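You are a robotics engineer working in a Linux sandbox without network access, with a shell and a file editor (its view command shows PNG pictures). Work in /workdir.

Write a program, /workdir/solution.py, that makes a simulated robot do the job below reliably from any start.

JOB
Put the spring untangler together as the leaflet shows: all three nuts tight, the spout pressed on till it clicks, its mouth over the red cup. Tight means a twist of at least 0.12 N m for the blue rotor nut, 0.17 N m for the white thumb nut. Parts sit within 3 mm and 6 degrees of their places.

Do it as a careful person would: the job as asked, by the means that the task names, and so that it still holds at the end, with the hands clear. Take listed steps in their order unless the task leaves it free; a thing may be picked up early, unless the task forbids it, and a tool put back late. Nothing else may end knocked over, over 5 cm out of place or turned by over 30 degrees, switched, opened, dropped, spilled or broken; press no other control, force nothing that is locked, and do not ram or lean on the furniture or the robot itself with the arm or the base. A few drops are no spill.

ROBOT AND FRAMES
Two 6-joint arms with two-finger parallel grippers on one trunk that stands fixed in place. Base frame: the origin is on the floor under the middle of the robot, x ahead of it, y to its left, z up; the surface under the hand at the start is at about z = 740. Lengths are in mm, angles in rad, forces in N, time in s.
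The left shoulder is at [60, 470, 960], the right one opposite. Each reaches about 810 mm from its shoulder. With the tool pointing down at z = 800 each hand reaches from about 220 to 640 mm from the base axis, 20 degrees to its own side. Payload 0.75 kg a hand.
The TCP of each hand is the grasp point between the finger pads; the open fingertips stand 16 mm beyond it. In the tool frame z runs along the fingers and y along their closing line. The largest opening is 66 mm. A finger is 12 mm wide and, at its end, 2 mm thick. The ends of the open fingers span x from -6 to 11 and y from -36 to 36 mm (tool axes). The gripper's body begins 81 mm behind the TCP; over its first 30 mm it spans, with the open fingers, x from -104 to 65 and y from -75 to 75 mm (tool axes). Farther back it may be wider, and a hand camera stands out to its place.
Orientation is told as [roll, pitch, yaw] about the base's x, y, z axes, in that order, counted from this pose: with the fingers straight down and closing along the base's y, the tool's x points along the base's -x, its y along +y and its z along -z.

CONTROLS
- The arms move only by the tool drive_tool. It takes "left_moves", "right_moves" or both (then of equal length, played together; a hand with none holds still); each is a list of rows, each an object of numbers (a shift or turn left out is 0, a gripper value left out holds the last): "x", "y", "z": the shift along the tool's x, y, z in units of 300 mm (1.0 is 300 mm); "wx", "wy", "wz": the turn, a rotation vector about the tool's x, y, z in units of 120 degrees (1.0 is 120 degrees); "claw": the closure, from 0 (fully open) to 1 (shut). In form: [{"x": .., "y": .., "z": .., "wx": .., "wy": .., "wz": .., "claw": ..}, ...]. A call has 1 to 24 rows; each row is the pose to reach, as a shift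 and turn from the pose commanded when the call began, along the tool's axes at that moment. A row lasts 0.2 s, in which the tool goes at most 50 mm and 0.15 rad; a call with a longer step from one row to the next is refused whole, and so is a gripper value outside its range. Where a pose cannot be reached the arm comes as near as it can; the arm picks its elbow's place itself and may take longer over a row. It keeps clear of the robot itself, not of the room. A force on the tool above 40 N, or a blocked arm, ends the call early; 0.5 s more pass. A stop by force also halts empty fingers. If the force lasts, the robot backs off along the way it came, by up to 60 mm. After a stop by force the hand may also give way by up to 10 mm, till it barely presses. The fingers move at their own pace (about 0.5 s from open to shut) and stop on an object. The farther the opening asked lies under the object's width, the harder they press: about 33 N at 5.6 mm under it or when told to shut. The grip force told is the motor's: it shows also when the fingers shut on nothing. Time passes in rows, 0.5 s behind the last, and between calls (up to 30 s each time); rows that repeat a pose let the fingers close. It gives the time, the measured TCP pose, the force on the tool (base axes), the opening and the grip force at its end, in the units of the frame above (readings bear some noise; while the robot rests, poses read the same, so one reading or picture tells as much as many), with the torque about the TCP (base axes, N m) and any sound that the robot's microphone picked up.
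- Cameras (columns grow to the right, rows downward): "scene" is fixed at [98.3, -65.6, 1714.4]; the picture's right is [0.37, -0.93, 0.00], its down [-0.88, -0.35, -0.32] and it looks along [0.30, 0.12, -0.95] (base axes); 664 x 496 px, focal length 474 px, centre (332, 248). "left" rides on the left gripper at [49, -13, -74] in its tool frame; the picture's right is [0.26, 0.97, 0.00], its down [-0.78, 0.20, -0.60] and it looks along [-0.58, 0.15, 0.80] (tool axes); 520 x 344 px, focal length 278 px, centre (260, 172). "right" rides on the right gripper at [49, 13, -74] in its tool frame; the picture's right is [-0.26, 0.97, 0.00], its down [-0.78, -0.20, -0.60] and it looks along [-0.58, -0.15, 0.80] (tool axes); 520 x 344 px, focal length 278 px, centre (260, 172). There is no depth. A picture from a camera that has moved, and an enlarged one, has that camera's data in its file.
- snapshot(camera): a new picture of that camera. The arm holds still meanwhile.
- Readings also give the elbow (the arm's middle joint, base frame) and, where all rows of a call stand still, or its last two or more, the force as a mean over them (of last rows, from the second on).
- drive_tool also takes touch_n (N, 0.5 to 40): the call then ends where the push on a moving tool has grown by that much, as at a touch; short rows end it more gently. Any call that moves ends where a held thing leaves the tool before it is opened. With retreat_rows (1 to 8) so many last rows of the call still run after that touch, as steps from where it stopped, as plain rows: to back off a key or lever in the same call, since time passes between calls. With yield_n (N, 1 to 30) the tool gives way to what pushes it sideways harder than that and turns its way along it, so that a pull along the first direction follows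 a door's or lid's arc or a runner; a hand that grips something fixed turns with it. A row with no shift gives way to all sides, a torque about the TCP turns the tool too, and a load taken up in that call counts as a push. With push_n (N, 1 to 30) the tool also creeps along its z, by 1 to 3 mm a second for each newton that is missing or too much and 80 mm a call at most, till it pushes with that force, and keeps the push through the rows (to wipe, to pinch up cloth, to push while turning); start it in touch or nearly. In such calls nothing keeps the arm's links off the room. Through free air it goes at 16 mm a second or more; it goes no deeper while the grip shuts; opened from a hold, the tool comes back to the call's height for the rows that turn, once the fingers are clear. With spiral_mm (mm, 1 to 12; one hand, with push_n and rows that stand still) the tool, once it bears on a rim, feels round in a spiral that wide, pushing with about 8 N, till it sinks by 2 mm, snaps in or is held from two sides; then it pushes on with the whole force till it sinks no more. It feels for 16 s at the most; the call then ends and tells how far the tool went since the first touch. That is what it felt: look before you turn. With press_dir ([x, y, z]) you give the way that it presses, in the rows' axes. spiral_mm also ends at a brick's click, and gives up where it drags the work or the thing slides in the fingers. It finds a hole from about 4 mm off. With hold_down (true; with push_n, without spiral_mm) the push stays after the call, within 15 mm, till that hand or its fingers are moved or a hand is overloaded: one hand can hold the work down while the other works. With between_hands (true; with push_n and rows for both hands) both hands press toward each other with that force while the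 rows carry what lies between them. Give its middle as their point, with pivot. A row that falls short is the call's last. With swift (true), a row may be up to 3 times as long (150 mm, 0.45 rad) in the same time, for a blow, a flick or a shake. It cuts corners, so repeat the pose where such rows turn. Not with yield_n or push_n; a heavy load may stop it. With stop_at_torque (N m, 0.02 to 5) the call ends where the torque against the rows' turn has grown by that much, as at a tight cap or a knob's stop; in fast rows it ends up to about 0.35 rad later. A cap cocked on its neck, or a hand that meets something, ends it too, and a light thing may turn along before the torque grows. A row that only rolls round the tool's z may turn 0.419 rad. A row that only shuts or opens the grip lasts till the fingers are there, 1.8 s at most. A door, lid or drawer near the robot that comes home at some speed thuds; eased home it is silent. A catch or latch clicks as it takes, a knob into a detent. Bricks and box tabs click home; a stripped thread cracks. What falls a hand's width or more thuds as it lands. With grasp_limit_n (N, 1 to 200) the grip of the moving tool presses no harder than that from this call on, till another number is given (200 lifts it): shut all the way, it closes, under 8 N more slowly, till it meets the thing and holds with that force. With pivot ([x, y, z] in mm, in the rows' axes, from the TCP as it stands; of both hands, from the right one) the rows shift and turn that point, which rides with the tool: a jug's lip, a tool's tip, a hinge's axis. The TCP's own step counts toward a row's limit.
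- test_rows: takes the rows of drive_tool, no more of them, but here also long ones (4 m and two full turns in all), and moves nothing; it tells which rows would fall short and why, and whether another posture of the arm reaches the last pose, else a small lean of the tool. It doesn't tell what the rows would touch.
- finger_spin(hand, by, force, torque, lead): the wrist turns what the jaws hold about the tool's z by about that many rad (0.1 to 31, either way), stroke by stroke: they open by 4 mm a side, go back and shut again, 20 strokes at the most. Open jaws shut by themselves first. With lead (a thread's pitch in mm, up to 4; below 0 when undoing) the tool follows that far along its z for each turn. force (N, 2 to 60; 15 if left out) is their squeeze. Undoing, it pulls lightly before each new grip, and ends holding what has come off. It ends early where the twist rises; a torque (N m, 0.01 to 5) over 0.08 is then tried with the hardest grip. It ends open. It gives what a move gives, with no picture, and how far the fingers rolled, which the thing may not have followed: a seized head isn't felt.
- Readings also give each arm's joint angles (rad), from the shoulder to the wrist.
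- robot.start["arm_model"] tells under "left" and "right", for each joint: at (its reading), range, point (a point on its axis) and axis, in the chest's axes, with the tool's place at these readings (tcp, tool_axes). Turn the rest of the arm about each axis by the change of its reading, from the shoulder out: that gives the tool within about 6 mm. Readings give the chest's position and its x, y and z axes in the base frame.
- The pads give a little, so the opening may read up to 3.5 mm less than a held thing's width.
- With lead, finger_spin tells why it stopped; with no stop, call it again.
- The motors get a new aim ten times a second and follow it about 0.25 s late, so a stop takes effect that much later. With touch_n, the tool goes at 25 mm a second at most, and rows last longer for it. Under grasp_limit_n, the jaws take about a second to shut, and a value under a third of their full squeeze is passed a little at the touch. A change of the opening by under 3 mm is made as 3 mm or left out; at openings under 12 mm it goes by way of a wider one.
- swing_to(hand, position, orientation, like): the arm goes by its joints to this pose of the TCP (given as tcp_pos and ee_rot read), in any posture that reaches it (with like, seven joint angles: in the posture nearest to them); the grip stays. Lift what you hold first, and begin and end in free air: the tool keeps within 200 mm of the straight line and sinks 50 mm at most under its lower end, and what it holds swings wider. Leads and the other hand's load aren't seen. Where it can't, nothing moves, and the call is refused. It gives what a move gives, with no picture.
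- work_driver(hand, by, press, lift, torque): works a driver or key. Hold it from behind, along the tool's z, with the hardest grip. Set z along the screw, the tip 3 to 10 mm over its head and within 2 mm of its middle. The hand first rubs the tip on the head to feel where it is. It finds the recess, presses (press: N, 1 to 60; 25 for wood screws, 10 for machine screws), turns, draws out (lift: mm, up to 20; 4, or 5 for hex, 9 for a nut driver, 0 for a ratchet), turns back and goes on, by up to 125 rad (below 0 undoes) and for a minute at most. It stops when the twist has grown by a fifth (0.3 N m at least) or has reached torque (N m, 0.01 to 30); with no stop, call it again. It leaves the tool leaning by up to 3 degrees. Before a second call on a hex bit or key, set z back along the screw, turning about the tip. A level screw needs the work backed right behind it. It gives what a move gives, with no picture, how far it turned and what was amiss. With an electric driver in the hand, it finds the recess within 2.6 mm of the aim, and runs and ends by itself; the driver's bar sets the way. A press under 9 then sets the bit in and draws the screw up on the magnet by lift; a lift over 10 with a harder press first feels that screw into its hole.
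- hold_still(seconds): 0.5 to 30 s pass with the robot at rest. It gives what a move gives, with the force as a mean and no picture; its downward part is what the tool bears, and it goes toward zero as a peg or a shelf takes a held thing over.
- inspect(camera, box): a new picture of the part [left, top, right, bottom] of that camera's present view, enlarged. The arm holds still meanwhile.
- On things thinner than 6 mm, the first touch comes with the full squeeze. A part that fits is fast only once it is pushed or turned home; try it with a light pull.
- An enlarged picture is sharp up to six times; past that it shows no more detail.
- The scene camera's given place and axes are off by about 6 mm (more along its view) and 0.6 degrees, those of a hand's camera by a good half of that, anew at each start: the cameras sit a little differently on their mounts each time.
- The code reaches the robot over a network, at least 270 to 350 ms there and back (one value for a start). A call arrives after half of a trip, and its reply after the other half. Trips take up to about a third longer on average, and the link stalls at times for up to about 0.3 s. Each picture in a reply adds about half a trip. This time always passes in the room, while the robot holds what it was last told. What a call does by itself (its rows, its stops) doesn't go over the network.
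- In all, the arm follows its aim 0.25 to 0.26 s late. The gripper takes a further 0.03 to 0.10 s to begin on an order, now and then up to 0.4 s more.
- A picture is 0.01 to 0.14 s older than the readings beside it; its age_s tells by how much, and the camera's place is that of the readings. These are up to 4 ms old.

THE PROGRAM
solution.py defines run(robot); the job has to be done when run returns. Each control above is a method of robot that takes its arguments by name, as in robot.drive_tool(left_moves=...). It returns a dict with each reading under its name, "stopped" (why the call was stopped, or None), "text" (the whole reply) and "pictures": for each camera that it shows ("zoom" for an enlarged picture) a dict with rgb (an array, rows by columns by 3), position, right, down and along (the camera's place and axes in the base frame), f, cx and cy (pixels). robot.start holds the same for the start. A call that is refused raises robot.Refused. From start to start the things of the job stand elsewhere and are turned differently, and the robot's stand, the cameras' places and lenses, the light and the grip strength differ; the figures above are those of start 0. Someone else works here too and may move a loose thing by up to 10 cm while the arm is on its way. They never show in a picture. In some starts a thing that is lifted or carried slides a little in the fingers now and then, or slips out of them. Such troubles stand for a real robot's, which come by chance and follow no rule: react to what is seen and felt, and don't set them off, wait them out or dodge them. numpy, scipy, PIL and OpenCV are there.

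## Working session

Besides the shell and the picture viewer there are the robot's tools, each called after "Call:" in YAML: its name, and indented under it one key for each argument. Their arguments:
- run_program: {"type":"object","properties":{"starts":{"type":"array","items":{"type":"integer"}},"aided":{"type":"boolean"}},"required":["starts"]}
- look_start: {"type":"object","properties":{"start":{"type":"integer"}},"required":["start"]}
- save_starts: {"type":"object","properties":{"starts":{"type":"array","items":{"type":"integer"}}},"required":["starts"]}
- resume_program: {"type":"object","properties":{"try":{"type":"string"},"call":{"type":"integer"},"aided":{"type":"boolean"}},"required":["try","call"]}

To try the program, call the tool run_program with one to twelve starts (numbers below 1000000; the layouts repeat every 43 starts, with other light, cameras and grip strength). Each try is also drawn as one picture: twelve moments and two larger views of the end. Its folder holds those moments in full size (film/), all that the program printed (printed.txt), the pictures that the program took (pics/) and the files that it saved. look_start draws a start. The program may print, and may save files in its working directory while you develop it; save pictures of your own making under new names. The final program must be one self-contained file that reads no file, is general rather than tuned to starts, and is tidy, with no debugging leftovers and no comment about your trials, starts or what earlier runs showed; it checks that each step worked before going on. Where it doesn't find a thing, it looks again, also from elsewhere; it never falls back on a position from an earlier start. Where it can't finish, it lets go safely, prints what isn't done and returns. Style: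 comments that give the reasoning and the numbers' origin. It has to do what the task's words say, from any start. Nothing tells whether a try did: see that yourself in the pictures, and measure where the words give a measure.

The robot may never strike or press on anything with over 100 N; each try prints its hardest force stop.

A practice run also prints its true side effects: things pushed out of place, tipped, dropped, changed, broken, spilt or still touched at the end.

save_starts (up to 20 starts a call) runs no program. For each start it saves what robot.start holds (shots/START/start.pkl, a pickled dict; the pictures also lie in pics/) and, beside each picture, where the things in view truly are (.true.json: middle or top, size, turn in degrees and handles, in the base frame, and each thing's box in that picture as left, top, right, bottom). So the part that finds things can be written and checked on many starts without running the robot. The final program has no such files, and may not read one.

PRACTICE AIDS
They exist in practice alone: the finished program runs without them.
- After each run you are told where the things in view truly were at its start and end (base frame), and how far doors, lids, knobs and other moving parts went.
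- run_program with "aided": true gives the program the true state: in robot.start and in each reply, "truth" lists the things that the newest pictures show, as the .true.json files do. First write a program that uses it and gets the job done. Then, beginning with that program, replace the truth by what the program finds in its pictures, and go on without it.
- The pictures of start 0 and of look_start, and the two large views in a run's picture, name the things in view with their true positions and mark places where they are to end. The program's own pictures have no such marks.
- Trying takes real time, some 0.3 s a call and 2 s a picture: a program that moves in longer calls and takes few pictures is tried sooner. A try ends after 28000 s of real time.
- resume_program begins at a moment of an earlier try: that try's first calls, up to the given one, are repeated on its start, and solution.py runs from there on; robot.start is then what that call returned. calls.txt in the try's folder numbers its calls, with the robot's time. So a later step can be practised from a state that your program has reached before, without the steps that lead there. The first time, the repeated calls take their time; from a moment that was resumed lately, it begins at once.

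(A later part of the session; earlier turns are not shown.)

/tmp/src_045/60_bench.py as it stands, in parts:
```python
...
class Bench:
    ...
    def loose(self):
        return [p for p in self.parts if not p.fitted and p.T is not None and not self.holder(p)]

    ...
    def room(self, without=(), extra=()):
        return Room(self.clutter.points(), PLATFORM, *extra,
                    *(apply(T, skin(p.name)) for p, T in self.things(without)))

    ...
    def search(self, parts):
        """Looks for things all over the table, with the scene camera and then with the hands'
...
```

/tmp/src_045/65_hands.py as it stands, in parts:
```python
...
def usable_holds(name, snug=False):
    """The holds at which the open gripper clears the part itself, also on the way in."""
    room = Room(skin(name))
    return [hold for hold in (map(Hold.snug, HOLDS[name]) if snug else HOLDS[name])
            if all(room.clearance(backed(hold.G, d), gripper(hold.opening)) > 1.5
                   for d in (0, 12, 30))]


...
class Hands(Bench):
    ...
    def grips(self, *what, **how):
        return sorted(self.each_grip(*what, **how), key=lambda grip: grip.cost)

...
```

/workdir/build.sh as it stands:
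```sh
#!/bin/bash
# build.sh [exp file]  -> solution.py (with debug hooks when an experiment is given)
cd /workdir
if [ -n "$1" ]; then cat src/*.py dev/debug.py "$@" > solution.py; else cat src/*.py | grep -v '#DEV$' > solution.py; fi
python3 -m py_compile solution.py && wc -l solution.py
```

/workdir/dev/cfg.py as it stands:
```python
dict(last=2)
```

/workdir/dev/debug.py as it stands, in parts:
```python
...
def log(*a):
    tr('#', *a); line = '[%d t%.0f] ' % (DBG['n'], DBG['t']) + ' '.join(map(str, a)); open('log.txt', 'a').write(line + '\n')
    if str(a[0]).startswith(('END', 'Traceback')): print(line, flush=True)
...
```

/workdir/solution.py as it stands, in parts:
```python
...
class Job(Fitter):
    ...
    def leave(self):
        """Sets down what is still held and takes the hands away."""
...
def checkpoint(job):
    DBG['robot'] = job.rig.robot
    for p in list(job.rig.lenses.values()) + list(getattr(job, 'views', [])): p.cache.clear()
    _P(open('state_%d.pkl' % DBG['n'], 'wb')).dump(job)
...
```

Call:
run_program:
  starts: [32,33,34,35,36,37,39,40,41]
  aided: true

```text
start 32: the program ran to its end; ended at 229 s after 151 calls; force stops 0; side effects: none; picture: runs/047_start32/film.png
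truly, at the start (base frame, mm): untangler base middle [544.0, 16.0, 823.0], turned 177.0 degrees; orange rotor middle [373.0, -5.0, 748.0], turned 175.0 degrees; clear drum middle [598.0, 162.0, 775.0], turned 125.0 degrees; black drum lid middle [394.0, 203.0, 751.0], turned -93.0 degrees; red catch cup middle [424.0, -110.0, 764.0], turned -119.0 degrees; yellow funnel middle [395.0, -279.0, 766.0], turned -167.0 degrees; blue rotor nut middle [336.0, -84.0, 747.0], turned 49.0 degrees; white thumb nut middle [498.0, 152.0, 747.0], turned 30.0 degrees; white thumb nut middle [363.0, 61.0, 747.0], turned -171.0 degrees; grey outlet spout middle [322.0, -124.0, 758.0], turned -112.0 degrees
truly, at the end (base frame, mm): untangler base middle [544.0, 16.0, 823.0], turned 177.0 degrees; orange rotor middle [373.0, -5.0, 748.0], turned 175.0 degrees; clear drum middle [598.0, 162.0, 775.0], turned 125.0 degrees; black drum lid middle [394.0, 203.0, 751.0], turned -93.0 degrees; red catch cup middle [424.0, -110.0, 764.0], turned -119.0 degrees; yellow funnel middle [395.0, -279.0, 766.0], turned -167.0 degrees; blue rotor nut middle [336.0, -84.0, 747.0], turned 49.0 degrees; white thumb nut middle [498.0, 152.0, 747.0], turned 30.0 degrees; white thumb nut middle [363.0, 61.0, 747.0], turned -171.0 degrees; grey outlet spout middle [322.0, -124.0, 758.0], turned -112.0 degrees; steel lever middle [330.0, -393.0, 754.0], turned -180.0 degrees; black ball knob middle [330.0, -540.0, 753.0], turned -90.0 degrees; ram bar middle [400.0, -390.0, 747.0], turned -90.0 degrees; brass die middle [400.0, -540.0, 751.0], turned -90.0 degrees; brass thumb nut middle [463.0, -393.0, 747.0], turned -90.0 degrees; brass thumb nut middle [463.0, -333.0, 747.0], turned -90.0 degrees
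[151 t229] END at step 2 of 14

start 33: the program ran to its end; ended at 288 s after 204 calls; force stops 0; side effects: none; picture: runs/047_start33/film.png
truly, at the start (base frame, mm): untangler base middle [536.0, 8.0, 823.0], turned -81.0 degrees; orange rotor middle [383.0, 69.0, 748.0], turned -178.0 degrees; clear drum middle [566.0, 237.0, 775.0], turned 151.0 degrees; black drum lid middle [368.0, 175.0, 751.0], turned -70.0 degrees; red catch cup middle [311.0, -205.0, 764.0], turned 156.0 degrees; yellow funnel middle [579.0, -237.0, 778.0], turned 35.0 degrees; blue rotor nut middle [324.0, -21.0, 747.0], turned 24.0 degrees; white thumb nut middle [381.0, -61.0, 747.0], turned -148.0 degrees; white thumb nut middle [403.0, -177.0, 747.0], turned 42.0 degrees; grey outlet spout middle [389.0, -83.0, 759.0], turned -51.0 degrees; peg board middle [533.0, -227.0, 759.0], turned -72.0 degrees; brass thumb nut middle [463.0, -333.0, 747.0], turned -90.0 degrees; ram bar middle [400.0, -390.0, 747.0], turned -90.0 degrees; steel lever middle [330.0, -393.0, 754.0], turned 180.0 degrees; red spacer middle [523.0, -335.0, 750.0], turned -90.0 degrees; brass thumb nut middle [463.0, -393.0, 747.0], turned -90.0 degrees
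truly, at the end (base frame, mm): untangler base middle [536.0, 8.0, 823.0], turned -81.0 degrees; orange rotor middle [383.0, 69.0, 748.0], turned -178.0 degrees; clear drum middle [566.0, 237.0, 775.0], turned 151.0 degrees; black drum lid middle [368.0, 175.0, 751.0], turned -70.0 degrees; red catch cup middle [311.0, -205.0, 764.0], turned 156.0 degrees; yellow funnel middle [579.0, -237.0, 778.0], turned 35.0 degrees; blue rotor nut middle [324.0, -21.0, 747.0], turned 24.0 degrees; white thumb nut middle [381.0, -61.0, 747.0], turned -148.0 degrees; white thumb nut middle [403.0, -177.0, 747.0], turned 42.0 degrees; grey outlet spout middle [389.0, -83.0, 759.0], turned -51.0 degrees; steel lever middle [330.0, -393.0, 754.0], turned 180.0 degrees; ram bar middle [400.0, -390.0, 747.0], turned -90.0 degrees; black ball knob middle [330.0, -540.0, 753.0], turned -90.0 degrees; brass die middle [400.0, -540.0, 751.0], turned -90.0 degrees; brass thumb nut middle [463.0, -393.0, 747.0], turned -90.0 degrees; brass thumb nut middle [463.0, -333.0, 747.0], turned -90.0 degrees
[204 t287] END at step 2 of 14

start 34: the program ran to its end; ended at 204 s after 145 calls; force stops 0; side effects: none; picture: runs/047_start34/film.png
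truly, at the start (base frame, mm): untangler base middle [510.0, 36.0, 823.0], turned -90.0 degrees; orange rotor middle [370.0, 124.0, 748.0], turned -40.0 degrees; clear drum middle [598.0, 240.0, 775.0], turned 60.0 degrees; black drum lid middle [375.0, 248.0, 751.0], turned 65.0 degrees; red catch cup middle [343.0, -158.0, 764.0], turned 47.0 degrees; yellow funnel middle [405.0, -21.0, 766.0], turned -2.0 degrees; blue rotor nut middle [362.0, 47.0, 747.0], turned -160.0 degrees; white thumb nut middle [409.0, 52.0, 747.0], turned -14.0 degrees; white thumb nut middle [272.0, -23.0, 747.0], turned 2.0 degrees; grey outlet spout middle [617.0, 76.0, 749.0], turned -49.0 degrees; peg board middle [535.0, -151.0, 759.0], turned -90.0 degrees; ram bar middle [400.0, -340.0, 747.0], turned -90.0 degrees; steel lever middle [330.0, -343.0, 754.0], turned 180.0 degrees; red spacer middle [523.0, -285.0, 750.0], turned -90.0 degrees; brass thumb nut middle [463.0, -343.0, 747.0], turned -90.0 degrees; return spring middle [580.0, -285.0, 762.0], turned -90.0 degrees
truly, at the end (base frame, mm): untangler base middle [510.0, 36.0, 823.0], turned -90.0 degrees; orange rotor middle [370.0, 124.0, 748.0], turned -40.0 degrees; clear drum middle [598.0, 240.0, 775.0], turned 60.0 degrees; black drum lid middle [375.0, 248.0, 751.0], turned 65.0 degrees; red catch cup middle [343.0, -158.0, 764.0], turned 47.0 degrees; yellow funnel middle [405.0, -21.0, 766.0], turned -2.0 degrees; blue rotor nut middle [362.0, 47.0, 747.0], turned -160.0 degrees; white thumb nut middle [409.0, 52.0, 747.0], turned -14.0 degrees; white thumb nut middle [272.0, -23.0, 747.0], turned 2.0 degrees; grey outlet spout middle [617.0, 76.0, 749.0], turned -49.0 degrees; steel lever middle [330.0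, -343.0, 754.0], turned 180.0 degrees; black ball knob middle [330.0, -490.0, 753.0], turned -90.0 degrees; ram bar middle [400.0, -340.0, 747.0], turned -90.0 degrees; brass die middle [400.0, -490.0, 751.0], turned -90.0 degrees; brass thumb nut middle [463.0, -343.0, 747.0], turned -90.0 degrees; brass thumb nut middle [463.0, -283.0, 747.0], turned -90.0 degrees
[145 t155] END at step 2 of 14

start 35: the program ran to its end; ended at 211 s after 146 calls; force stops 0; side effects: none; picture: runs/047_start35/film.png
truly, at the start (base frame, mm): untangler base middle [462.0, 54.0, 823.0], turned -86.0 degrees; orange rotor middle [346.0, 86.0, 748.0], turned -176.0 degrees; clear drum middle [511.0, 215.0, 775.0], turned 95.0 degrees; black drum lid middle [295.0, 206.0, 751.0], turned -80.0 degrees; red catch cup middle [245.0, 18.0, 764.0], turned -158.0 degrees; yellow funnel middle [489.0, -131.0, 778.0], turned 159.0 degrees; blue rotor nut middle [565.0, 88.0, 747.0], turned -131.0 degrees; white thumb nut middle [237.0, 90.0, 747.0], turned 103.0 degrees; white thumb nut middle [389.0, -201.0, 747.0], turned -13.0 degrees; grey outlet spout middle [331.0, -35.0, 749.0], turned -52.0 degrees; peg board middle [489.0, -148.0, 759.0], turned -96.0 degrees; brass thumb nut middle [413.0, -283.0, 747.0], turned -90.0 degrees; red spacer middle [473.0, -285.0, 750.0], turned -90.0 degrees; ram bar middle [350.0, -340.0, 747.0], turned -90.0 degrees; return spring middle [530.0, -285.0, 762.0], turned -90.0 degrees; brass thumb nut middle [413.0, -343.0, 747.0], turned -90.0 degrees
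truly, at the end (base frame, mm): untangler base middle [462.0, 54.0, 823.0], turned -86.0 degrees; orange rotor middle [346.0, 86.0, 748.0], turned -176.0 degrees; clear drum middle [511.0, 215.0, 775.0], turned 95.0 degrees; black drum lid middle [295.0, 206.0, 751.0], turned -80.0 degrees; red catch cup middle [245.0, 18.0, 764.0], turned -158.0 degrees; yellow funnel middle [489.0, -131.0, 778.0], turned 159.0 degrees; blue rotor nut middle [565.0, 88.0, 747.0], turned -131.0 degrees; white thumb nut middle [237.0, 90.0, 747.0], turned 103.0 degrees; white thumb nut middle [389.0, -201.0, 747.0], turned -13.0 degrees; grey outlet spout middle [331.0, -35.0, 749.0], turned -52.0 degrees; steel lever middle [280.0, -343.0, 754.0], turned -180.0 degrees; black ball knob middle [280.0, -490.0, 753.0], turned -90.0 degrees; ram bar middle [350.0, -340.0, 747.0], turned -90.0 degrees; brass die middle [350.0, -490.0, 751.0], turned -90.0 degrees; brass thumb nut middle [413.0, -343.0, 747.0], turned -90.0 degrees; brass thumb nut middle [413.0, -283.0, 747.0], turned -90.0 degrees
[146 t159] END at step 2 of 14

start 36: the program ran to its end; ended at 199 s after 145 calls; force stops 0; side effects: none; picture: runs/047_start36/film.png
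truly, at the start (base frame, mm): untangler base middle [502.0, 61.0, 823.0], turned 5.0 degrees; orange rotor middle [531.0, 214.0, 748.0], turned -167.0 degrees; clear drum middle [570.0, 305.0, 775.0], turned -8.0 degrees; black drum lid middle [354.0, 228.0, 751.0], turned 4.0 degrees; red catch cup middle [403.0, -103.0, 764.0], turned 87.0 degrees; yellow funnel middle [344.0, 19.0, 766.0], turned 34.0 degrees; blue rotor nut middle [615.0, 194.0, 747.0], turned 94.0 degrees; white thumb nut middle [386.0, -47.0, 747.0], turned 13.0 degrees; white thumb nut middle [321.0, -94.0, 747.0], turned 123.0 degrees; grey outlet spout middle [540.0, 212.0, 757.0], turned -19.0 degrees; peg board middle [535.0, -101.0, 759.0], turned -90.0 degrees; ram bar middle [400.0, -290.0, 747.0], turned -90.0 degrees; red spacer middle [523.0, -235.0, 750.0], turned -90.0 degrees; steel lever middle [330.0, -293.0, 754.0], turned -180.0 degrees; brass thumb nut middle [463.0, -293.0, 747.0], turned -90.0 degrees; return spring middle [580.0, -235.0, 762.0], turned -90.0 degrees
truly, at the end (base frame, mm): untangler base middle [502.0, 61.0, 823.0], turned 5.0 degrees; orange rotor middle [531.0, 214.0, 748.0], turned -167.0 degrees; clear drum middle [570.0, 305.0, 775.0], turned -8.0 degrees; black drum lid middle [354.0, 228.0, 751.0], turned 4.0 degrees; red catch cup middle [403.0, -103.0, 764.0], turned 87.0 degrees; yellow funnel middle [344.0, 19.0, 766.0], turned 34.0 degrees; blue rotor nut middle [615.0, 194.0, 747.0], turned 94.0 degrees; white thumb nut middle [386.0, -47.0, 747.0], turned 13.0 degrees; white thumb nut middle [321.0, -94.0, 747.0], turned 123.0 degrees; grey outlet spout middle [540.0, 212.0, 757.0], turned -19.0 degrees; black ball knob middle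 [330.0, -440.0, 753.0], turned -90.0 degrees; steel lever middle [330.0, -293.0, 754.0], turned -180.0 degrees; brass die middle [400.0, -440.0, 751.0], turned -90.0 degrees; ram bar middle [400.0, -290.0, 747.0], turned -90.0 degrees; brass thumb nut middle [463.0, -293.0, 747.0], turned -90.0 degrees; blue bridge middle [383.0, -610.0, 765.0], turned -90.0 degrees
[145 t149] END at step 2 of 14

start 37: the program ran to its end; ended at 196 s after 140 calls; force stops 0; side effects: none; picture: runs/047_start37/film.png
truly, at the start (base frame, mm): untangler base middle [465.0, 111.0, 823.0], turned -90.0 degrees; orange rotor middle [349.0, 218.0, 748.0], turned -91.0 degrees; clear drum middle [590.0, 315.0, 775.0], turned -163.0 degrees; black drum lid middle [448.0, 286.0, 751.0], turned 5.0 degrees; red catch cup middle [312.0, 137.0, 764.0], turned 62.0 degrees; yellow funnel middle [660.0, -131.0, 766.0], turned -66.0 degrees; blue rotor nut middle [588.0, 81.0, 747.0], turned 83.0 degrees; white thumb nut middle [358.0, -95.0, 747.0], turned -45.0 degrees; white thumb nut middle [420.0, -59.0, 747.0], turned -118.0 degrees; grey outlet spout middle [552.0, -82.0, 758.0], turned 129.0 degrees; steel lever middle [330.0, -243.0, 754.0], turned 180.0 degrees; brass thumb nut middle [463.0, -183.0, 747.0], turned -90.0 degrees; ram bar middle [400.0, -240.0, 747.0], turned -90.0 degrees; brass thumb nut middle [463.0, -243.0, 747.0], turned -90.0 degrees; red spacer middle [523.0, -185.0, 750.0], turned -90.0 degrees; red spacer middle [523.0, -240.0, 750.0], turned -90.0 degrees
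truly, at the end (base frame, mm): untangler base middle [465.0, 111.0, 823.0], turned -90.0 degrees; orange rotor middle [349.0, 218.0, 748.0], turned -91.0 degrees; clear drum middle [590.0, 315.0, 775.0], turned -163.0 degrees; black drum lid middle [448.0, 286.0, 751.0], turned 5.0 degrees; red catch cup middle [312.0, 137.0, 764.0], turned 62.0 degrees; yellow funnel middle [660.0, -131.0, 766.0], turned -66.0 degrees; blue rotor nut middle [588.0, 81.0, 747.0], turned 83.0 degrees; white thumb nut middle [358.0, -95.0, 747.0], turned -45.0 degrees; white thumb nut middle [420.0, -59.0, 747.0], turned -118.0 degrees; grey outlet spout middle [552.0, -82.0, 758.0], turned 129.0 degrees; black ball knob middle [330.0, -390.0, 753.0], turned -90.0 degrees; brass die middle [400.0, -390.0, 751.0], turned -90.0 degrees; steel lever middle [330.0, -243.0, 754.0], turned 180.0 degrees; blue bridge middle [382.0, -560.0, 765.0], turned -90.0 degrees; ram bar middle [400.0, -240.0, 747.0], turned -90.0 degrees; brass thumb nut middle [463.0, -243.0, 747.0], turned -90.0 degrees
[140 t151] END at step 2 of 14

start 39: the program ran to its end; ended at 260 s after 203 calls; force stops 0; side effects: none; picture: runs/047_start39/film.png
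truly, at the start (base frame, mm): untangler base middle [491.0, -23.0, 823.0], turned -93.0 degrees; orange rotor middle [377.0, 70.0, 748.0], turned 100.0 degrees; clear drum middle [528.0, 240.0, 775.0], turned -125.0 degrees; black drum lid middle [382.0, 213.0, 751.0], turned 51.0 degrees; red catch cup middle [421.0, -159.0, 764.0], turned 3.0 degrees; yellow funnel middle [317.0, -28.0, 766.0], turned 36.0 degrees; blue rotor nut middle [593.0, 119.0, 747.0], turned 114.0 degrees; white thumb nut middle [350.0, -40.0, 747.0], turned 107.0 degrees; white thumb nut middle [335.0, -282.0, 747.0], turned -90.0 degrees; grey outlet spout middle [331.0, -136.0, 749.0], turned -144.0 degrees; peg board middle [535.0, -201.0, 759.0], turned -90.0 degrees; brass thumb nut middle [463.0, -333.0, 747.0], turned -90.0 degrees; ram bar middle [400.0, -390.0, 747.0], turned -90.0 degrees; steel lever middle [330.0, -393.0, 754.0], turned -180.0 degrees; red spacer middle [523.0, -335.0, 750.0], turned -90.0 degrees; brass thumb nut middle [463.0, -393.0, 747.0], turned -90.0 degrees
truly, at the end (base frame, mm): untangler base middle [491.0, -23.0, 823.0], turned -93.0 degrees; orange rotor middle [377.0, 70.0, 748.0], turned 100.0 degrees; clear drum middle [528.0, 240.0, 775.0], turned -125.0 degrees; black drum lid middle [382.0, 213.0, 751.0], turned 51.0 degrees; red catch cup middle [421.0, -159.0, 764.0], turned 3.0 degrees; yellow funnel middle [317.0, -28.0, 766.0], turned 36.0 degrees; blue rotor nut middle [593.0, 119.0, 747.0], turned 114.0 degrees; white thumb nut middle [350.0, -40.0, 747.0], turned 107.0 degrees; white thumb nut middle [335.0, -282.0, 747.0], turned -90.0 degrees; grey outlet spout middle [331.0, -136.0, 749.0], turned -144.0 degrees; steel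 lever middle [330.0, -393.0, 754.0], turned -180.0 degrees; black ball knob middle [330.0, -540.0, 753.0], turned -90.0 degrees; ram bar middle [400.0, -390.0, 747.0], turned -90.0 degrees; brass die middle [400.0, -540.0, 751.0], turned -90.0 degrees; brass thumb nut middle [463.0, -393.0, 747.0], turned -90.0 degrees; brass thumb nut middle [463.0, -333.0, 747.0], turned -90.0 degrees
[203 t260] END at step 2 of 14

start 40: the program ran to its end; ended at 204 s after 146 calls; force stops 0; side effects: none; picture: runs/047_start40/film.png
truly, at the start (base frame, mm): untangler base middle [527.0, -38.0, 823.0], turned 180.0 degrees; orange rotor middle [315.0, -5.0, 748.0], turned 102.0 degrees; clear drum middle [592.0, 115.0, 775.0], turned -79.0 degrees; black drum lid middle [422.0, 136.0, 751.0], turned -92.0 degrees; red catch cup middle [313.0, -195.0, 764.0], turned -173.0 degrees; yellow funnel middle [596.0, -306.0, 778.0], turned 76.0 degrees; blue rotor nut middle [422.0, -133.0, 747.0], turned 53.0 degrees; white thumb nut middle [570.0, -157.0, 747.0], turned 119.0 degrees; white thumb nut middle [323.0, -305.0, 747.0], turned -15.0 degrees; grey outlet spout middle [459.0, -309.0, 749.0], turned 99.0 degrees; brass thumb nut middle [463.0, -383.0, 747.0], turned -90.0 degrees; peg board middle [555.0, -268.0, 759.0], turned -86.0 degrees; ram bar middle [400.0, -440.0, 747.0], turned -90.0 degrees; red spacer middle [523.0, -385.0, 750.0], turned -90.0 degrees; brass thumb nut middle [463.0, -443.0, 747.0], turned -90.0 degrees; steel lever middle [330.0, -443.0, 754.0], turned -180.0 degrees
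truly, at the end (base frame, mm): untangler base middle [527.0, -38.0, 823.0], turned 180.0 degrees; orange rotor middle [315.0, -5.0, 748.0], turned 102.0 degrees; clear drum middle [592.0, 115.0, 775.0], turned -79.0 degrees; black drum lid middle [422.0, 136.0, 751.0], turned -92.0 degrees; red catch cup middle [313.0, -195.0, 764.0], turned -173.0 degrees; yellow funnel middle [596.0, -306.0, 778.0], turned 76.0 degrees; blue rotor nut middle [422.0, -133.0, 747.0], turned 53.0 degrees; white thumb nut middle [570.0, -157.0, 747.0], turned 119.0 degrees; white thumb nut middle [323.0, -305.0, 747.0], turned -15.0 degrees; grey outlet spout middle [459.0, -309.0, 749.0], turned 99.0 degrees; steel lever middle [330.0, -443.0, 754.0], turned -180.0 degrees; ram bar middle [400.0, -440.0, 747.0], turned -90.0 degrees; black ball knob middle [330.0, -590.0, 753.0], turned -90.0 degrees; brass thumb nut middle [463.0, -383.0, 747.0], turned -90.0 degrees; brass thumb nut middle [463.0, -443.0, 747.0], turned -90.0 degrees; brass die middle [400.0, -590.0, 751.0], turned -90.0 degrees
[146 t155] END at step 2 of 14

start 41: the program ran to its end; ended at 200 s after 145 calls; force stops 0; side effects: none; picture: runs/047_start41/film.png
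truly, at the start (base frame, mm): untangler base middle [452.0, 146.0, 823.0], turned -105.0 degrees; orange rotor middle [271.0, 214.0, 748.0], turned -87.0 degrees; clear drum middle [491.0, 330.0, 775.0], turned 129.0 degrees; black drum lid middle [350.0, 331.0, 751.0], turned -86.0 degrees; red catch cup middle [359.0, -116.0, 764.0], turned -142.0 degrees; yellow funnel middle [538.0, -41.0, 778.0], turned 52.0 degrees; blue rotor nut middle [278.0, 15.0, 747.0], turned 116.0 degrees; white thumb nut middle [355.0, -22.0, 747.0], turned 135.0 degrees; white thumb nut middle [571.0, 167.0, 747.0], turned -154.0 degrees; grey outlet spout middle [322.0, 89.0, 749.0], turned 117.0 degrees; peg board middle [490.0, -35.0, 759.0], turned -92.0 degrees; brass thumb nut middle [413.0, -183.0, 747.0], turned -90.0 degrees; red spacer middle [473.0, -185.0, 750.0], turned -90.0 degrees; ram bar middle [350.0, -240.0, 747.0], turned -90.0 degrees; brass thumb nut middle [413.0, -243.0, 747.0], turned -90.0 degrees; return spring middle [530.0, -185.0, 762.0], turned -90.0 degrees
truly, at the end (base frame, mm): untangler base middle [452.0, 146.0, 823.0], turned -105.0 degrees; orange rotor middle [271.0, 214.0, 748.0], turned -87.0 degrees; clear drum middle [491.0, 330.0, 775.0], turned 129.0 degrees; black drum lid middle [350.0, 331.0, 751.0], turned -86.0 degrees; red catch cup middle [359.0, -116.0, 764.0], turned -142.0 degrees; yellow funnel middle [538.0, -41.0, 778.0], turned 52.0 degrees; blue rotor nut middle [278.0, 15.0, 747.0], turned 116.0 degrees; white thumb nut middle [355.0, -22.0, 747.0], turned 135.0 degrees; white thumb nut middle [571.0, 167.0, 747.0], turned -154.0 degrees; grey outlet spout middle [322.0, 89.0, 749.0], turned 117.0 degrees;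 black ball knob middle [280.0, -390.0, 753.0], turned -90.0 degrees; brass die middle [350.0, -390.0, 751.0], turned -90.0 degrees; steel lever middle [280.0, -243.0, 754.0], turned 180.0 degrees; blue bridge middle [332.0, -560.0, 765.0], turned -90.0 degrees; ram bar middle [350.0, -240.0, 747.0], turned -90.0 degrees; brass thumb nut middle [413.0, -243.0, 747.0], turned -90.0 degrees
[145 t153] END at step 2 of 14
```

```bash
cd /workdir && export OMP_NUM_THREADS=1 OPENBLAS_NUM_THREADS=1 && python3 - <<'E'
import glob, re, os, shutil
best = {}
for d in sorted(glob.glob('runs/*_start*')):
    n = int(d.split('start')[1]) % 43
    f = d + '/log.txt'
    if not os.path.exists(f): continue
    t = open(f).read()
    if 'STEP 0' not in t: continue
    m = re.search(r'\[(\d+) t\d+\] STEP 2', t)
    if m and os.path.exists(d + '/state_%s.pkl' % m[1]): best[n] = d + '/state_%s.pkl' % m[1]
for n in range(18, 43):
    if n in best: shutil.copy(best[n], 'dev/lay/%d.pkl' % n)
print(sorted(best))
E
(python3 dev/why.py 34 spout > /tmp/w34.txt 2>&1 &) ; python3 dev/why.py 41 "white nut" > /tmp/w41.txt 2>&1; sleep 20; cat /tmp/w34.txt /tmp/w41.txt
```

```text
[0, 1, 2, 3, 4, 5, 6, 7, 8, 9, 10, 11, 12, 13, 14, 15, 16, 17, 18, 19, 20, 21, 22, 23, 24, 25, 26, 27, 28, 29, 30, 31]
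Traceback (most recent call last):
  File "/workdir/dev/why.py", line 4, in <module>
    print(one(I)[2]); job = JOB
          ~~~^^^
  File "<string>", line 86, in one
FileNotFoundError: [Errno 2] No such file or directory: '/workdir/dev/lay/34.pkl'
Traceback (most recent call last):
  File "/workdir/dev/why.py", line 4, in <module>
    print(one(I)[2]); job = JOB
          ~~~^^^
  File "<string>", line 86, in one
FileNotFoundError: [Errno 2] No such file or directory: '/workdir/dev/lay/41.pkl'
```

```bash
cd /workdir && ls runs/047_start34; cat runs/047_start34/log.txt; grep -n "saved" dev/debug.py dev/full.py solution.py; grep -n "def go_on" -A14 solution.py
```

```text
calls.txt
film
film.png
fits
log.txt
map.png
moves.pkl
pics
printed.txt
solution.py
state_0.pkl
state_87.pkl
trace.txt
[0 t0] STEP 0 calibrate the cameras on the base
[86 t142] calibrated on 1 + 16 + 16 views, which miss by 1.1 to 6.3 standard deviations
[87 t142] STEP 1 find the parts
[145 t155]    off/tilt: rotor 1/0, blue nut 0/0, drum 1/0, lid 0/0, white nut 1/0, white nut 1/0, cup 1/0, spout 1/92, funnel 0/0
[145 t155] END at step 2 of 14
3015:def go_on(job, first, last=99):
3016-    steps = job.steps(); k = first
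3017-    try:
3018-        while k < min(len(steps), last):
3019-            job.next_step = k; checkpoint(job); log('STEP', k, steps[k][0])
3020-            if not job.persist(steps[k][1]): break
3021-            if k == 1: draw_map(job, 'map.png'); check_truth(job)
3022-            k += 1
3023-        job.leave()
3024-    except Exception:
3025-        log(traceback.format_exc()[-1500:])
3026-    log('END at step', k, 'of', len(steps)); finish()
3027-def run(robot):
3028-    cfg = eval(open('/workdir/dev/cfg.py').read())
3029-    for n, drops in cfg.get('drops', {}).items():
```

```bash
cd /workdir && python3 - <<'E'
s = open('dev/full.py').read()
a = """            k += 1
        job.leave()"""
assert s.count(a) == 1
s = s.replace(a, """            k += 1
        if k == last: job.next_step = k; checkpoint(job); log('STEP', k, '(saved)')
        job.leave()""")
open('dev/full.py', 'w').write(s)
E
./build.sh dev/full.py; grep -c "(saved)" solution.py
```

```text
3052 solution.py
1
```

Call:
run_program:
  starts: [33,34,36,37,41]
  aided: true

```text
start 33: the program ran to its end; ended at 291 s after 203 calls; force stops 0; side effects: none; picture: runs/048_start33/film.png
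truly, at the start (base frame, mm): untangler base middle [536.0, 8.0, 823.0], turned -81.0 degrees; orange rotor middle [383.0, 69.0, 748.0], turned -178.0 degrees; clear drum middle [566.0, 237.0, 775.0], turned 151.0 degrees; black drum lid middle [368.0, 175.0, 751.0], turned -70.0 degrees; red catch cup middle [311.0, -205.0, 764.0], turned 156.0 degrees; yellow funnel middle [579.0, -237.0, 778.0], turned 35.0 degrees; blue rotor nut middle [324.0, -21.0, 747.0], turned 24.0 degrees; white thumb nut middle [381.0, -61.0, 747.0], turned -148.0 degrees; white thumb nut middle [403.0, -177.0, 747.0], turned 42.0 degrees; grey outlet spout middle [389.0, -83.0, 759.0], turned -51.0 degrees; peg board middle [533.0, -227.0, 759.0], turned -72.0 degrees; brass thumb nut middle [463.0, -333.0, 747.0], turned -90.0 degrees; ram bar middle [400.0, -390.0, 747.0], turned -90.0 degrees; steel lever middle [330.0, -393.0, 754.0], turned 180.0 degrees; red spacer middle [523.0, -335.0, 750.0], turned -90.0 degrees; brass thumb nut middle [463.0, -393.0, 747.0], turned -90.0 degrees
truly, at the end (base frame, mm): untangler base middle [536.0, 8.0, 823.0], turned -81.0 degrees; orange rotor middle [383.0, 69.0, 748.0], turned -178.0 degrees; clear drum middle [566.0, 237.0, 775.0], turned 151.0 degrees; black drum lid middle [368.0, 175.0, 751.0], turned -70.0 degrees; red catch cup middle [311.0, -205.0, 764.0], turned 156.0 degrees; yellow funnel middle [579.0, -237.0, 778.0], turned 35.0 degrees; blue rotor nut middle [324.0, -21.0, 747.0], turned 24.0 degrees; white thumb nut middle [381.0, -61.0, 747.0], turned -148.0 degrees; white thumb nut middle [403.0, -177.0, 747.0], turned 42.0 degrees; grey outlet spout middle [389.0, -83.0, 759.0], turned -51.0 degrees; steel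 lever middle [330.0, -393.0, 754.0], turned 180.0 degrees; ram bar middle [400.0, -390.0, 747.0], turned -90.0 degrees; black ball knob middle [330.0, -540.0, 753.0], turned -90.0 degrees; brass die middle [400.0, -540.0, 751.0], turned -90.0 degrees; brass thumb nut middle [463.0, -393.0, 747.0], turned -90.0 degrees; brass thumb nut middle [463.0, -333.0, 747.0], turned -90.0 degrees
[203 t291] END at step 2 of 14

start 34: the program ran to its end; ended at 206 s after 145 calls; force stops 0; side effects: none; picture: runs/048_start34/film.png
truly, at the start (base frame, mm): untangler base middle [510.0, 36.0, 823.0], turned -90.0 degrees; orange rotor middle [370.0, 124.0, 748.0], turned -40.0 degrees; clear drum middle [598.0, 240.0, 775.0], turned 60.0 degrees; black drum lid middle [375.0, 248.0, 751.0], turned 65.0 degrees; red catch cup middle [343.0, -158.0, 764.0], turned 47.0 degrees; yellow funnel middle [405.0, -21.0, 766.0], turned -2.0 degrees; blue rotor nut middle [362.0, 47.0, 747.0], turned -160.0 degrees; white thumb nut middle [409.0, 52.0, 747.0], turned -14.0 degrees; white thumb nut middle [272.0, -23.0, 747.0], turned 2.0 degrees; grey outlet spout middle [617.0, 76.0, 749.0], turned -49.0 degrees; peg board middle [535.0, -151.0, 759.0], turned -90.0 degrees; ram bar middle [400.0, -340.0, 747.0], turned -90.0 degrees; steel lever middle [330.0, -343.0, 754.0], turned 180.0 degrees; red spacer middle [523.0, -285.0, 750.0], turned -90.0 degrees; brass thumb nut middle [463.0, -343.0, 747.0], turned -90.0 degrees; return spring middle [580.0, -285.0, 762.0], turned -90.0 degrees
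truly, at the end (base frame, mm): untangler base middle [510.0, 36.0, 823.0], turned -90.0 degrees; orange rotor middle [370.0, 124.0, 748.0], turned -40.0 degrees; clear drum middle [598.0, 240.0, 775.0], turned 60.0 degrees; black drum lid middle [375.0, 248.0, 751.0], turned 65.0 degrees; red catch cup middle [343.0, -158.0, 764.0], turned 47.0 degrees; yellow funnel middle [405.0, -21.0, 766.0], turned -2.0 degrees; blue rotor nut middle [362.0, 47.0, 747.0], turned -160.0 degrees; white thumb nut middle [409.0, 52.0, 747.0], turned -14.0 degrees; white thumb nut middle [272.0, -23.0, 747.0], turned 2.0 degrees; grey outlet spout middle [617.0, 76.0, 749.0], turned -49.0 degrees; steel lever middle [330.0, -343.0, 754.0], turned 180.0 degrees; black ball knob middle [330.0, -490.0, 753.0], turned -90.0 degrees; ram bar middle [400.0, -340.0, 747.0], turned -90.0 degrees; brass die middle [400.0, -490.0, 751.0], turned -90.0 degrees; brass thumb nut middle [463.0, -343.0, 747.0], turned -90.0 degrees; brass thumb nut middle [463.0, -283.0, 747.0], turned -90.0 degrees
[145 t156] END at step 2 of 14

start 36: the program ran to its end; ended at 202 s after 145 calls; force stops 0; side effects: none; picture: runs/048_start36/film.png
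truly, at the start (base frame, mm): untangler base middle [502.0, 61.0, 823.0], turned 5.0 degrees; orange rotor middle [531.0, 214.0, 748.0], turned -167.0 degrees; clear drum middle [570.0, 305.0, 775.0], turned -8.0 degrees; black drum lid middle [354.0, 228.0, 751.0], turned 4.0 degrees; red catch cup middle [403.0, -103.0, 764.0], turned 87.0 degrees; yellow funnel middle [344.0, 19.0, 766.0], turned 34.0 degrees; blue rotor nut middle [615.0, 194.0, 747.0], turned 94.0 degrees; white thumb nut middle [386.0, -47.0, 747.0], turned 13.0 degrees; white thumb nut middle [321.0, -94.0, 747.0], turned 123.0 degrees; grey outlet spout middle [540.0, 212.0, 757.0], turned -19.0 degrees; peg board middle [535.0, -101.0, 759.0], turned -90.0 degrees; ram bar middle [400.0, -290.0, 747.0], turned -90.0 degrees; red spacer middle [523.0, -235.0, 750.0], turned -90.0 degrees; steel lever middle [330.0, -293.0, 754.0], turned -180.0 degrees; brass thumb nut middle [463.0, -293.0, 747.0], turned -90.0 degrees; return spring middle [580.0, -235.0, 762.0], turned -90.0 degrees
truly, at the end (base frame, mm): untangler base middle [502.0, 61.0, 823.0], turned 5.0 degrees; orange rotor middle [531.0, 214.0, 748.0], turned -167.0 degrees; clear drum middle [570.0, 305.0, 775.0], turned -8.0 degrees; black drum lid middle [354.0, 228.0, 751.0], turned 4.0 degrees; red catch cup middle [403.0, -103.0, 764.0], turned 87.0 degrees; yellow funnel middle [344.0, 19.0, 766.0], turned 34.0 degrees; blue rotor nut middle [615.0, 194.0, 747.0], turned 94.0 degrees; white thumb nut middle [386.0, -47.0, 747.0], turned 13.0 degrees; white thumb nut middle [321.0, -94.0, 747.0], turned 123.0 degrees; grey outlet spout middle [540.0, 212.0, 757.0], turned -19.0 degrees; black ball knob middle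 [330.0, -440.0, 753.0], turned -90.0 degrees; steel lever middle [330.0, -293.0, 754.0], turned -180.0 degrees; brass die middle [400.0, -440.0, 751.0], turned -90.0 degrees; ram bar middle [400.0, -290.0, 747.0], turned -90.0 degrees; brass thumb nut middle [463.0, -293.0, 747.0], turned -90.0 degrees; blue bridge middle [383.0, -610.0, 765.0], turned -90.0 degrees
[145 t150] END at step 2 of 14

start 37: the program ran to its end; ended at 199 s after 140 calls; force stops 0; side effects: none; picture: runs/048_start37/film.png
truly, at the start (base frame, mm): untangler base middle [465.0, 111.0, 823.0], turned -90.0 degrees; orange rotor middle [349.0, 218.0, 748.0], turned -91.0 degrees; clear drum middle [590.0, 315.0, 775.0], turned -163.0 degrees; black drum lid middle [448.0, 286.0, 751.0], turned 5.0 degrees; red catch cup middle [312.0, 137.0, 764.0], turned 62.0 degrees; yellow funnel middle [660.0, -131.0, 766.0], turned -66.0 degrees; blue rotor nut middle [588.0, 81.0, 747.0], turned 83.0 degrees; white thumb nut middle [358.0, -95.0, 747.0], turned -45.0 degrees; white thumb nut middle [420.0, -59.0, 747.0], turned -118.0 degrees; grey outlet spout middle [552.0, -82.0, 758.0], turned 129.0 degrees; steel lever middle [330.0, -243.0, 754.0], turned 180.0 degrees; brass thumb nut middle [463.0, -183.0, 747.0], turned -90.0 degrees; ram bar middle [400.0, -240.0, 747.0], turned -90.0 degrees; brass thumb nut middle [463.0, -243.0, 747.0], turned -90.0 degrees; red spacer middle [523.0, -185.0, 750.0], turned -90.0 degrees; red spacer middle [523.0, -240.0, 750.0], turned -90.0 degrees
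truly, at the end (base frame, mm): untangler base middle [465.0, 111.0, 823.0], turned -90.0 degrees; orange rotor middle [349.0, 218.0, 748.0], turned -91.0 degrees; clear drum middle [590.0, 315.0, 775.0], turned -163.0 degrees; black drum lid middle [448.0, 286.0, 751.0], turned 5.0 degrees; red catch cup middle [312.0, 137.0, 764.0], turned 62.0 degrees; yellow funnel middle [660.0, -131.0, 766.0], turned -66.0 degrees; blue rotor nut middle [588.0, 81.0, 747.0], turned 83.0 degrees; white thumb nut middle [358.0, -95.0, 747.0], turned -45.0 degrees; white thumb nut middle [420.0, -59.0, 747.0], turned -118.0 degrees; grey outlet spout middle [552.0, -82.0, 758.0], turned 129.0 degrees; black ball knob middle [330.0, -390.0, 753.0], turned -90.0 degrees; brass die middle [400.0, -390.0, 751.0], turned -90.0 degrees; steel lever middle [330.0, -243.0, 754.0], turned 180.0 degrees; blue bridge middle [382.0, -560.0, 765.0], turned -90.0 degrees; ram bar middle [400.0, -240.0, 747.0], turned -90.0 degrees; brass thumb nut middle [463.0, -243.0, 747.0], turned -90.0 degrees
[140 t152] END at step 2 of 14

start 41: the program ran to its end; ended at 201 s after 145 calls; force stops 0; side effects: none; picture: runs/048_start41/film.png
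truly, at the start (base frame, mm): untangler base middle [452.0, 146.0, 823.0], turned -105.0 degrees; orange rotor middle [271.0, 214.0, 748.0], turned -87.0 degrees; clear drum middle [491.0, 330.0, 775.0], turned 129.0 degrees; black drum lid middle [350.0, 331.0, 751.0], turned -86.0 degrees; red catch cup middle [359.0, -116.0, 764.0], turned -142.0 degrees; yellow funnel middle [538.0, -41.0, 778.0], turned 52.0 degrees; blue rotor nut middle [278.0, 15.0, 747.0], turned 116.0 degrees; white thumb nut middle [355.0, -22.0, 747.0], turned 135.0 degrees; white thumb nut middle [571.0, 167.0, 747.0], turned -154.0 degrees; grey outlet spout middle [322.0, 89.0, 749.0], turned 117.0 degrees; peg board middle [490.0, -35.0, 759.0], turned -92.0 degrees; brass thumb nut middle [413.0, -183.0, 747.0], turned -90.0 degrees; red spacer middle [473.0, -185.0, 750.0], turned -90.0 degrees; ram bar middle [350.0, -240.0, 747.0], turned -90.0 degrees; brass thumb nut middle [413.0, -243.0, 747.0], turned -90.0 degrees; return spring middle [530.0, -185.0, 762.0], turned -90.0 degrees
truly, at the end (base frame, mm): untangler base middle [452.0, 146.0, 823.0], turned -105.0 degrees; orange rotor middle [271.0, 214.0, 748.0], turned -87.0 degrees; clear drum middle [491.0, 330.0, 775.0], turned 129.0 degrees; black drum lid middle [350.0, 331.0, 751.0], turned -86.0 degrees; red catch cup middle [359.0, -116.0, 764.0], turned -142.0 degrees; yellow funnel middle [538.0, -41.0, 778.0], turned 52.0 degrees; blue rotor nut middle [278.0, 15.0, 747.0], turned 116.0 degrees; white thumb nut middle [355.0, -22.0, 747.0], turned 135.0 degrees; white thumb nut middle [571.0, 167.0, 747.0], turned -154.0 degrees; grey outlet spout middle [322.0, 89.0, 749.0], turned 117.0 degrees;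 black ball knob middle [280.0, -390.0, 753.0], turned -90.0 degrees; brass die middle [350.0, -390.0, 751.0], turned -90.0 degrees; steel lever middle [280.0, -243.0, 754.0], turned 180.0 degrees; blue bridge middle [332.0, -560.0, 765.0], turned -90.0 degrees; ram bar middle [350.0, -240.0, 747.0], turned -90.0 degrees; brass thumb nut middle [413.0, -243.0, 747.0], turned -90.0 degrees
[145 t154] END at step 2 of 14
```

```bash
cd /workdir && export OMP_NUM_THREADS=1 OPENBLAS_NUM_THREADS=1 && for s in 33 34 36 37 41; do n=$(grep "STEP 2" runs/048_start$s/log.txt | sed 's/\[\([0-9]*\) .*/\1/'); cp runs/048_start$s/state_$n.pkl dev/lay/$s.pkl; echo $s $n; done
python3 dev/why.py 34 spout > /tmp/w34.txt 2>&1 & python3 dev/why.py 41 "white nut" > /tmp/w41.txt 2>&1; wait; cat /tmp/w34.txt /tmp/w41.txt
python3 -c "
import cv2, numpy as np
cv2.imwrite('pics/a.png', np.hstack([cv2.resize(cv2.imread('runs/048_start%d/map.png' % k)[:, 100:860], None, fx=.8, fy=.8, interpolation=cv2.INTER_AREA) for k in (34, 41)]))"
```

```text
33 202
34 145
36 145
37 140
41 145
34 FAIL 19s [-67  60] left the shaft | rotor,wn,funnel TROUBLE no hand can get at the spout ; TROUBLE the spout is nowhere to be seen
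41 FAIL 10s  |  TROUBLE no hand can get at the white nut ; TROUBLE the white nut is nowhere to be seen
```

View /workdir/pics/a.png

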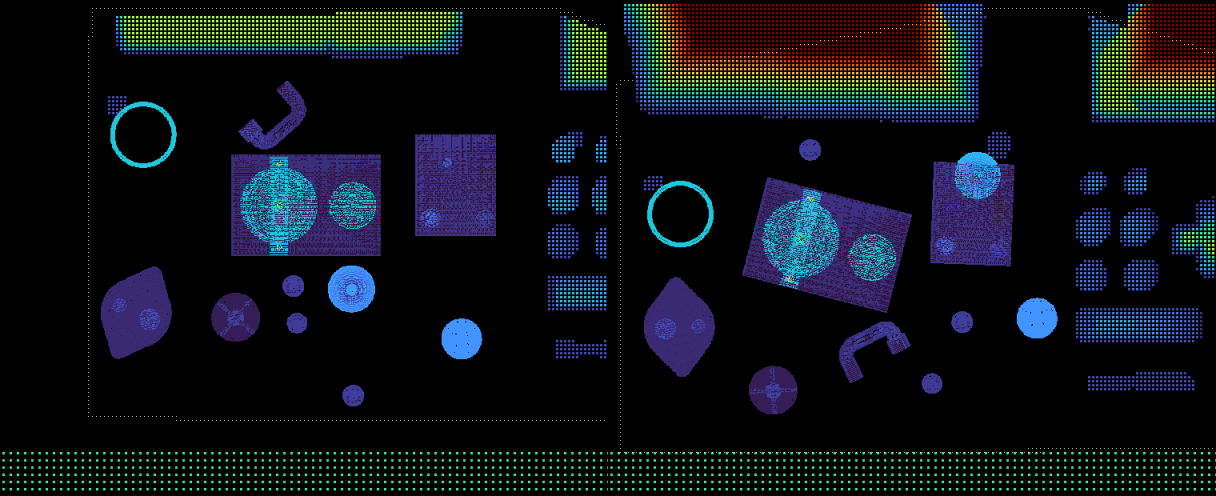

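```bash
cd /workdir && export OMP_NUM_THREADS=1 OPENBLAS_NUM_THREADS=1 && sed -i 's/^print(one(I)\[2\]); job = JOB/Sim.doubt_place = lambda s, p: None\nprint(one(I)[2]); job = JOB/' dev/why.py && cat >> dev/why.py <<'E'
for p in job.loose():
    if p.name == NAME:
        for snug in (False, True):
            gs = job.grips(p, p.T, job.room([p, job.base]), usable_holds(p.name, snug))
            print('without the base, snug', snug, len(gs), [(g.arm.hand, round(g.cost, 1), round(np.degrees(np.arccos(-(p.T @ g.G)[2, 2])))) for g in gs[:8]])
E
python3 dev/why.py 34 spout > /tmp/w34.txt 2>&1 & python3 dev/why.py 41 "white nut" > /tmp/w41.txt 2>&1; wait; cat /tmp/w34.txt /tmp/w41.txt
```

```text
34 FAIL 20s [-67  60] left the shaft | rotor,wn,funnel TROUBLE no hand can get at the spout
spout [603.43 112.81 752.56] 91.68970432613816 grips 0
12 reachable; holds 122 of 186
-4.7 2.5 left [38.  0. 33.] 4.7 open 28.8 way 3 {'base0': -4.7, 'lid6': -1.2, 'white nut7': 0.2}
-5.3 4.4 left [38.  0. 33.] 4.6 open 22.3 way 3 {'base0': -5.3, 'lid6': -2.8, 'white nut7': -0.7}
-5.3 4.9 left [30.  0. 33.] 4.0 open 22.3 way 0 {'base0': 1.4, 'lid6': -2.0, 'white nut7': -5.3}
-5.4 3.8 left [38.  0. 33.] 3.0 open 22.3 way 1 {'base0': -5.2, 'drum5': -4.9, 'lid6': -5.4, 'white nut7': -4.4}
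-5.4 4.9 left [30.  0. 33.] 4.2 open 22.3 way 4 {'base0': -4.6, 'drum5': 2.0, 'lid6': -5.0, 'white nut7': -5.4}
-5.4 3.3 left [46.  0. 33.] 3.4 open 22.3 way 1 {'base0': -5.4, 'drum5': -5.4, 'lid6': -5.1, 'white nut7': -4.0}
without the base, snug False 4 [('left', np.float64(3.6), 38), ('left', np.float64(3.9), 38), ('left', np.float64(4.8), 26), ('left', np.float64(5.0), 26)]
without the base, snug True 8 [('left', np.float64(3.1), 38), ('left', np.float64(3.5), 38), ('left', np.float64(3.6), 38), ('left', np.float64(3.9), 38), ('left', np.float64(4.1), 26), ('left', np.float64(4.3), 26), ('left', np.float64(4.8), 26), ('left', np.float64(4.9), 26)]
41 FAIL 13s  |  TROUBLE no hand can get at the white nut
white nut [573.68 168.34 740.  ] 1.2576871163780067e-05 grips 0
136 reachable; holds 20 of 20
-4.9 4.2 left [ 0.  0. 10.] 5.0 open 30.9 way 4 {'drum7': -4.6, 'lid8': -4.9}
-4.9 2.3 left [ 0.  0. 10.] 4.4 open 37.4 way 4 {'clutter': -4.9, 'drum7': 5.5, 'lid8': 2.4}
-5.0 4.8 left [ 0.  0. 10.] 5.7 open 30.9 way 0 {'clutter': -5.0}
-5.0 5.3 left [ 0.  0. 10.] 4.5 open 30.9 way 2 {'clutter': -5.0, 'drum7': 4.3}
-5.0 5.3 left [ 0.  0. 10.] 4.4 open 30.9 way 1 {'clutter': -5.0}
-5.2 2.3 left [ 0.  0. 10.] 4.5 open 37.4 way 1 {'clutter': -5.2}
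without the base, snug False 7 [('left', np.float64(1.0), 30), ('left', np.float64(1.7), 30), ('left', np.float64(1.9), 15), ('left', np.float64(3.0), 42), ('left', np.float64(3.1), 42), ('left', np.float64(4.8), 52), ('left', np.float64(6.0), 15)]
without the base, snug True 7 [('left', np.float64(1.0), 30), ('left', np.float64(1.7), 30), ('left', np.float64(1.8), 15), ('left', np.float64(3.0), 42), ('left', np.float64(3.1), 42), ('left', np.float64(4.8), 52), ('left', np.float64(5.4), 15)]
```

```bash
cd /workdir && cat dev/sh.py; sed -n 190,232p runs/045_start34/calls.txt | cut -c1-110; ls runs/045_start34/pics | grep png | sed -n 125,150p | tr '\n' ' '; echo; grep -n "funnel" runs/043_start142/log.txt
```

```text
import sys,glob,cv2,numpy as np
# usage: sh.py run cols scale pattern... 
run=sorted(glob.glob('/workdir/runs/%s*'%sys.argv[1]))[0]; c=int(sys.argv[2]); k=float(sys.argv[3]); fs=[]
for p in sys.argv[4:]: fs+=sorted(glob.glob(run+'/'+p))
ims=[cv2.resize(cv2.imread(f),None,fx=k,fy=k,interpolation=cv2.INTER_AREA) for f in fs]
h=max(i.shape[0] for i in ims); w=max(i.shape[1] for i in ims); M=np.zeros((h*((len(ims)+c-1)//c),w*c,3),np.uint8)
for j,(i,f) in enumerate(zip(ims,fs)):
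    cv2.putText(i,f.split('/')[-1][:-4],(3,12),0,.45,(0,255,255)); M[(j//c)*h:(j//c)*h+i.shape[0],(j%c)*w:(j%c)*w+i.shape[1]]=i
cv2.imwrite('/workdir/pics/a.png',M); print(len(fs),M.shape)
190 297.2 s drive_tool
191 299.0 s drive_tool
192 300.6 s drive_tool
193 302.3 s drive_tool
194 303.3 s drive_tool
195 304.9 s drive_tool
196 307.1 s drive_tool
197 309.0 s drive_tool
198 309.3 s inspect
199 314.1 s drive_tool
200 318.6 s drive_tool
201 322.9 s drive_tool
202 323.2 s snapshot
203 323.7 s inspect
204 324.4 s inspect
205 329.1 s drive_tool
206 329.6 s inspect
207 330.2 s inspect
208 331.0 s inspect
209 331.6 s inspect
210 332.3 s inspect
211 332.8 s inspect
212 333.4 s inspect
213 334.0 s inspect
214 334.5 s inspect
215 340.3 s drive_tool
216 340.7 s inspect
217 346.4 s drive_tool
218 346.8 s inspect
219 347.4 s inspect
220 348.0 s inspect
221 348.7 s inspect
222 349.2 s inspect
223 349.9 s inspect
224 350.5 s inspect
225 351.2 s inspect
226 351.8 s inspect
227 352.4 s inspect
228 352.9 s inspect
229 353.5 s inspect
230 354.1 s inspect
231 354.8 s inspect
232 355.5 s inspect
1083_zoom.png 1084_zoom.png 1085_zoom.png 1086_zoom.png 1087_zoom.png 1088_zoom.png 1089_zoom.png 1090_zoom.png 1091_zoom.png 1092_zoom.png 1093_zoom.png 1094_zoom.png 1095_zoom.png 1096_zoom.png 1097_zoom.png 1098_zoom.png 1100_zoom.png 1101_zoom.png 1102_zoom.png 1103_zoom.png 1104_zoom.png 1105_zoom.png 1106_zoom.png 1107_zoom.png 1108_zoom.png 1109_zoom.png 
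76:[695 t1239]   moving the funnel with the right hand
77:[702 t1254]   the funnel isn't where it was
116:[979 t1761] STEP 12 put the funnel in its socket
118:[1024 t1837]   seat funnel 0.9403770786042059 0.9545454382896423 242 [-0.25 -0.08 -0.25  0.03  0.06 -0.  ]
123:[1039 t1870]   seat funnel 0.12439411928393374 0.5 105 [-1.12 -0.12  2.64 -4.42 -1.14  0.01]
124:[1044 t1886]   seat funnel 0.9058994507295939 0.9880780577659607 171 [ 0.15  0.1   0.04  0.1  -0.16  0.  ]
```

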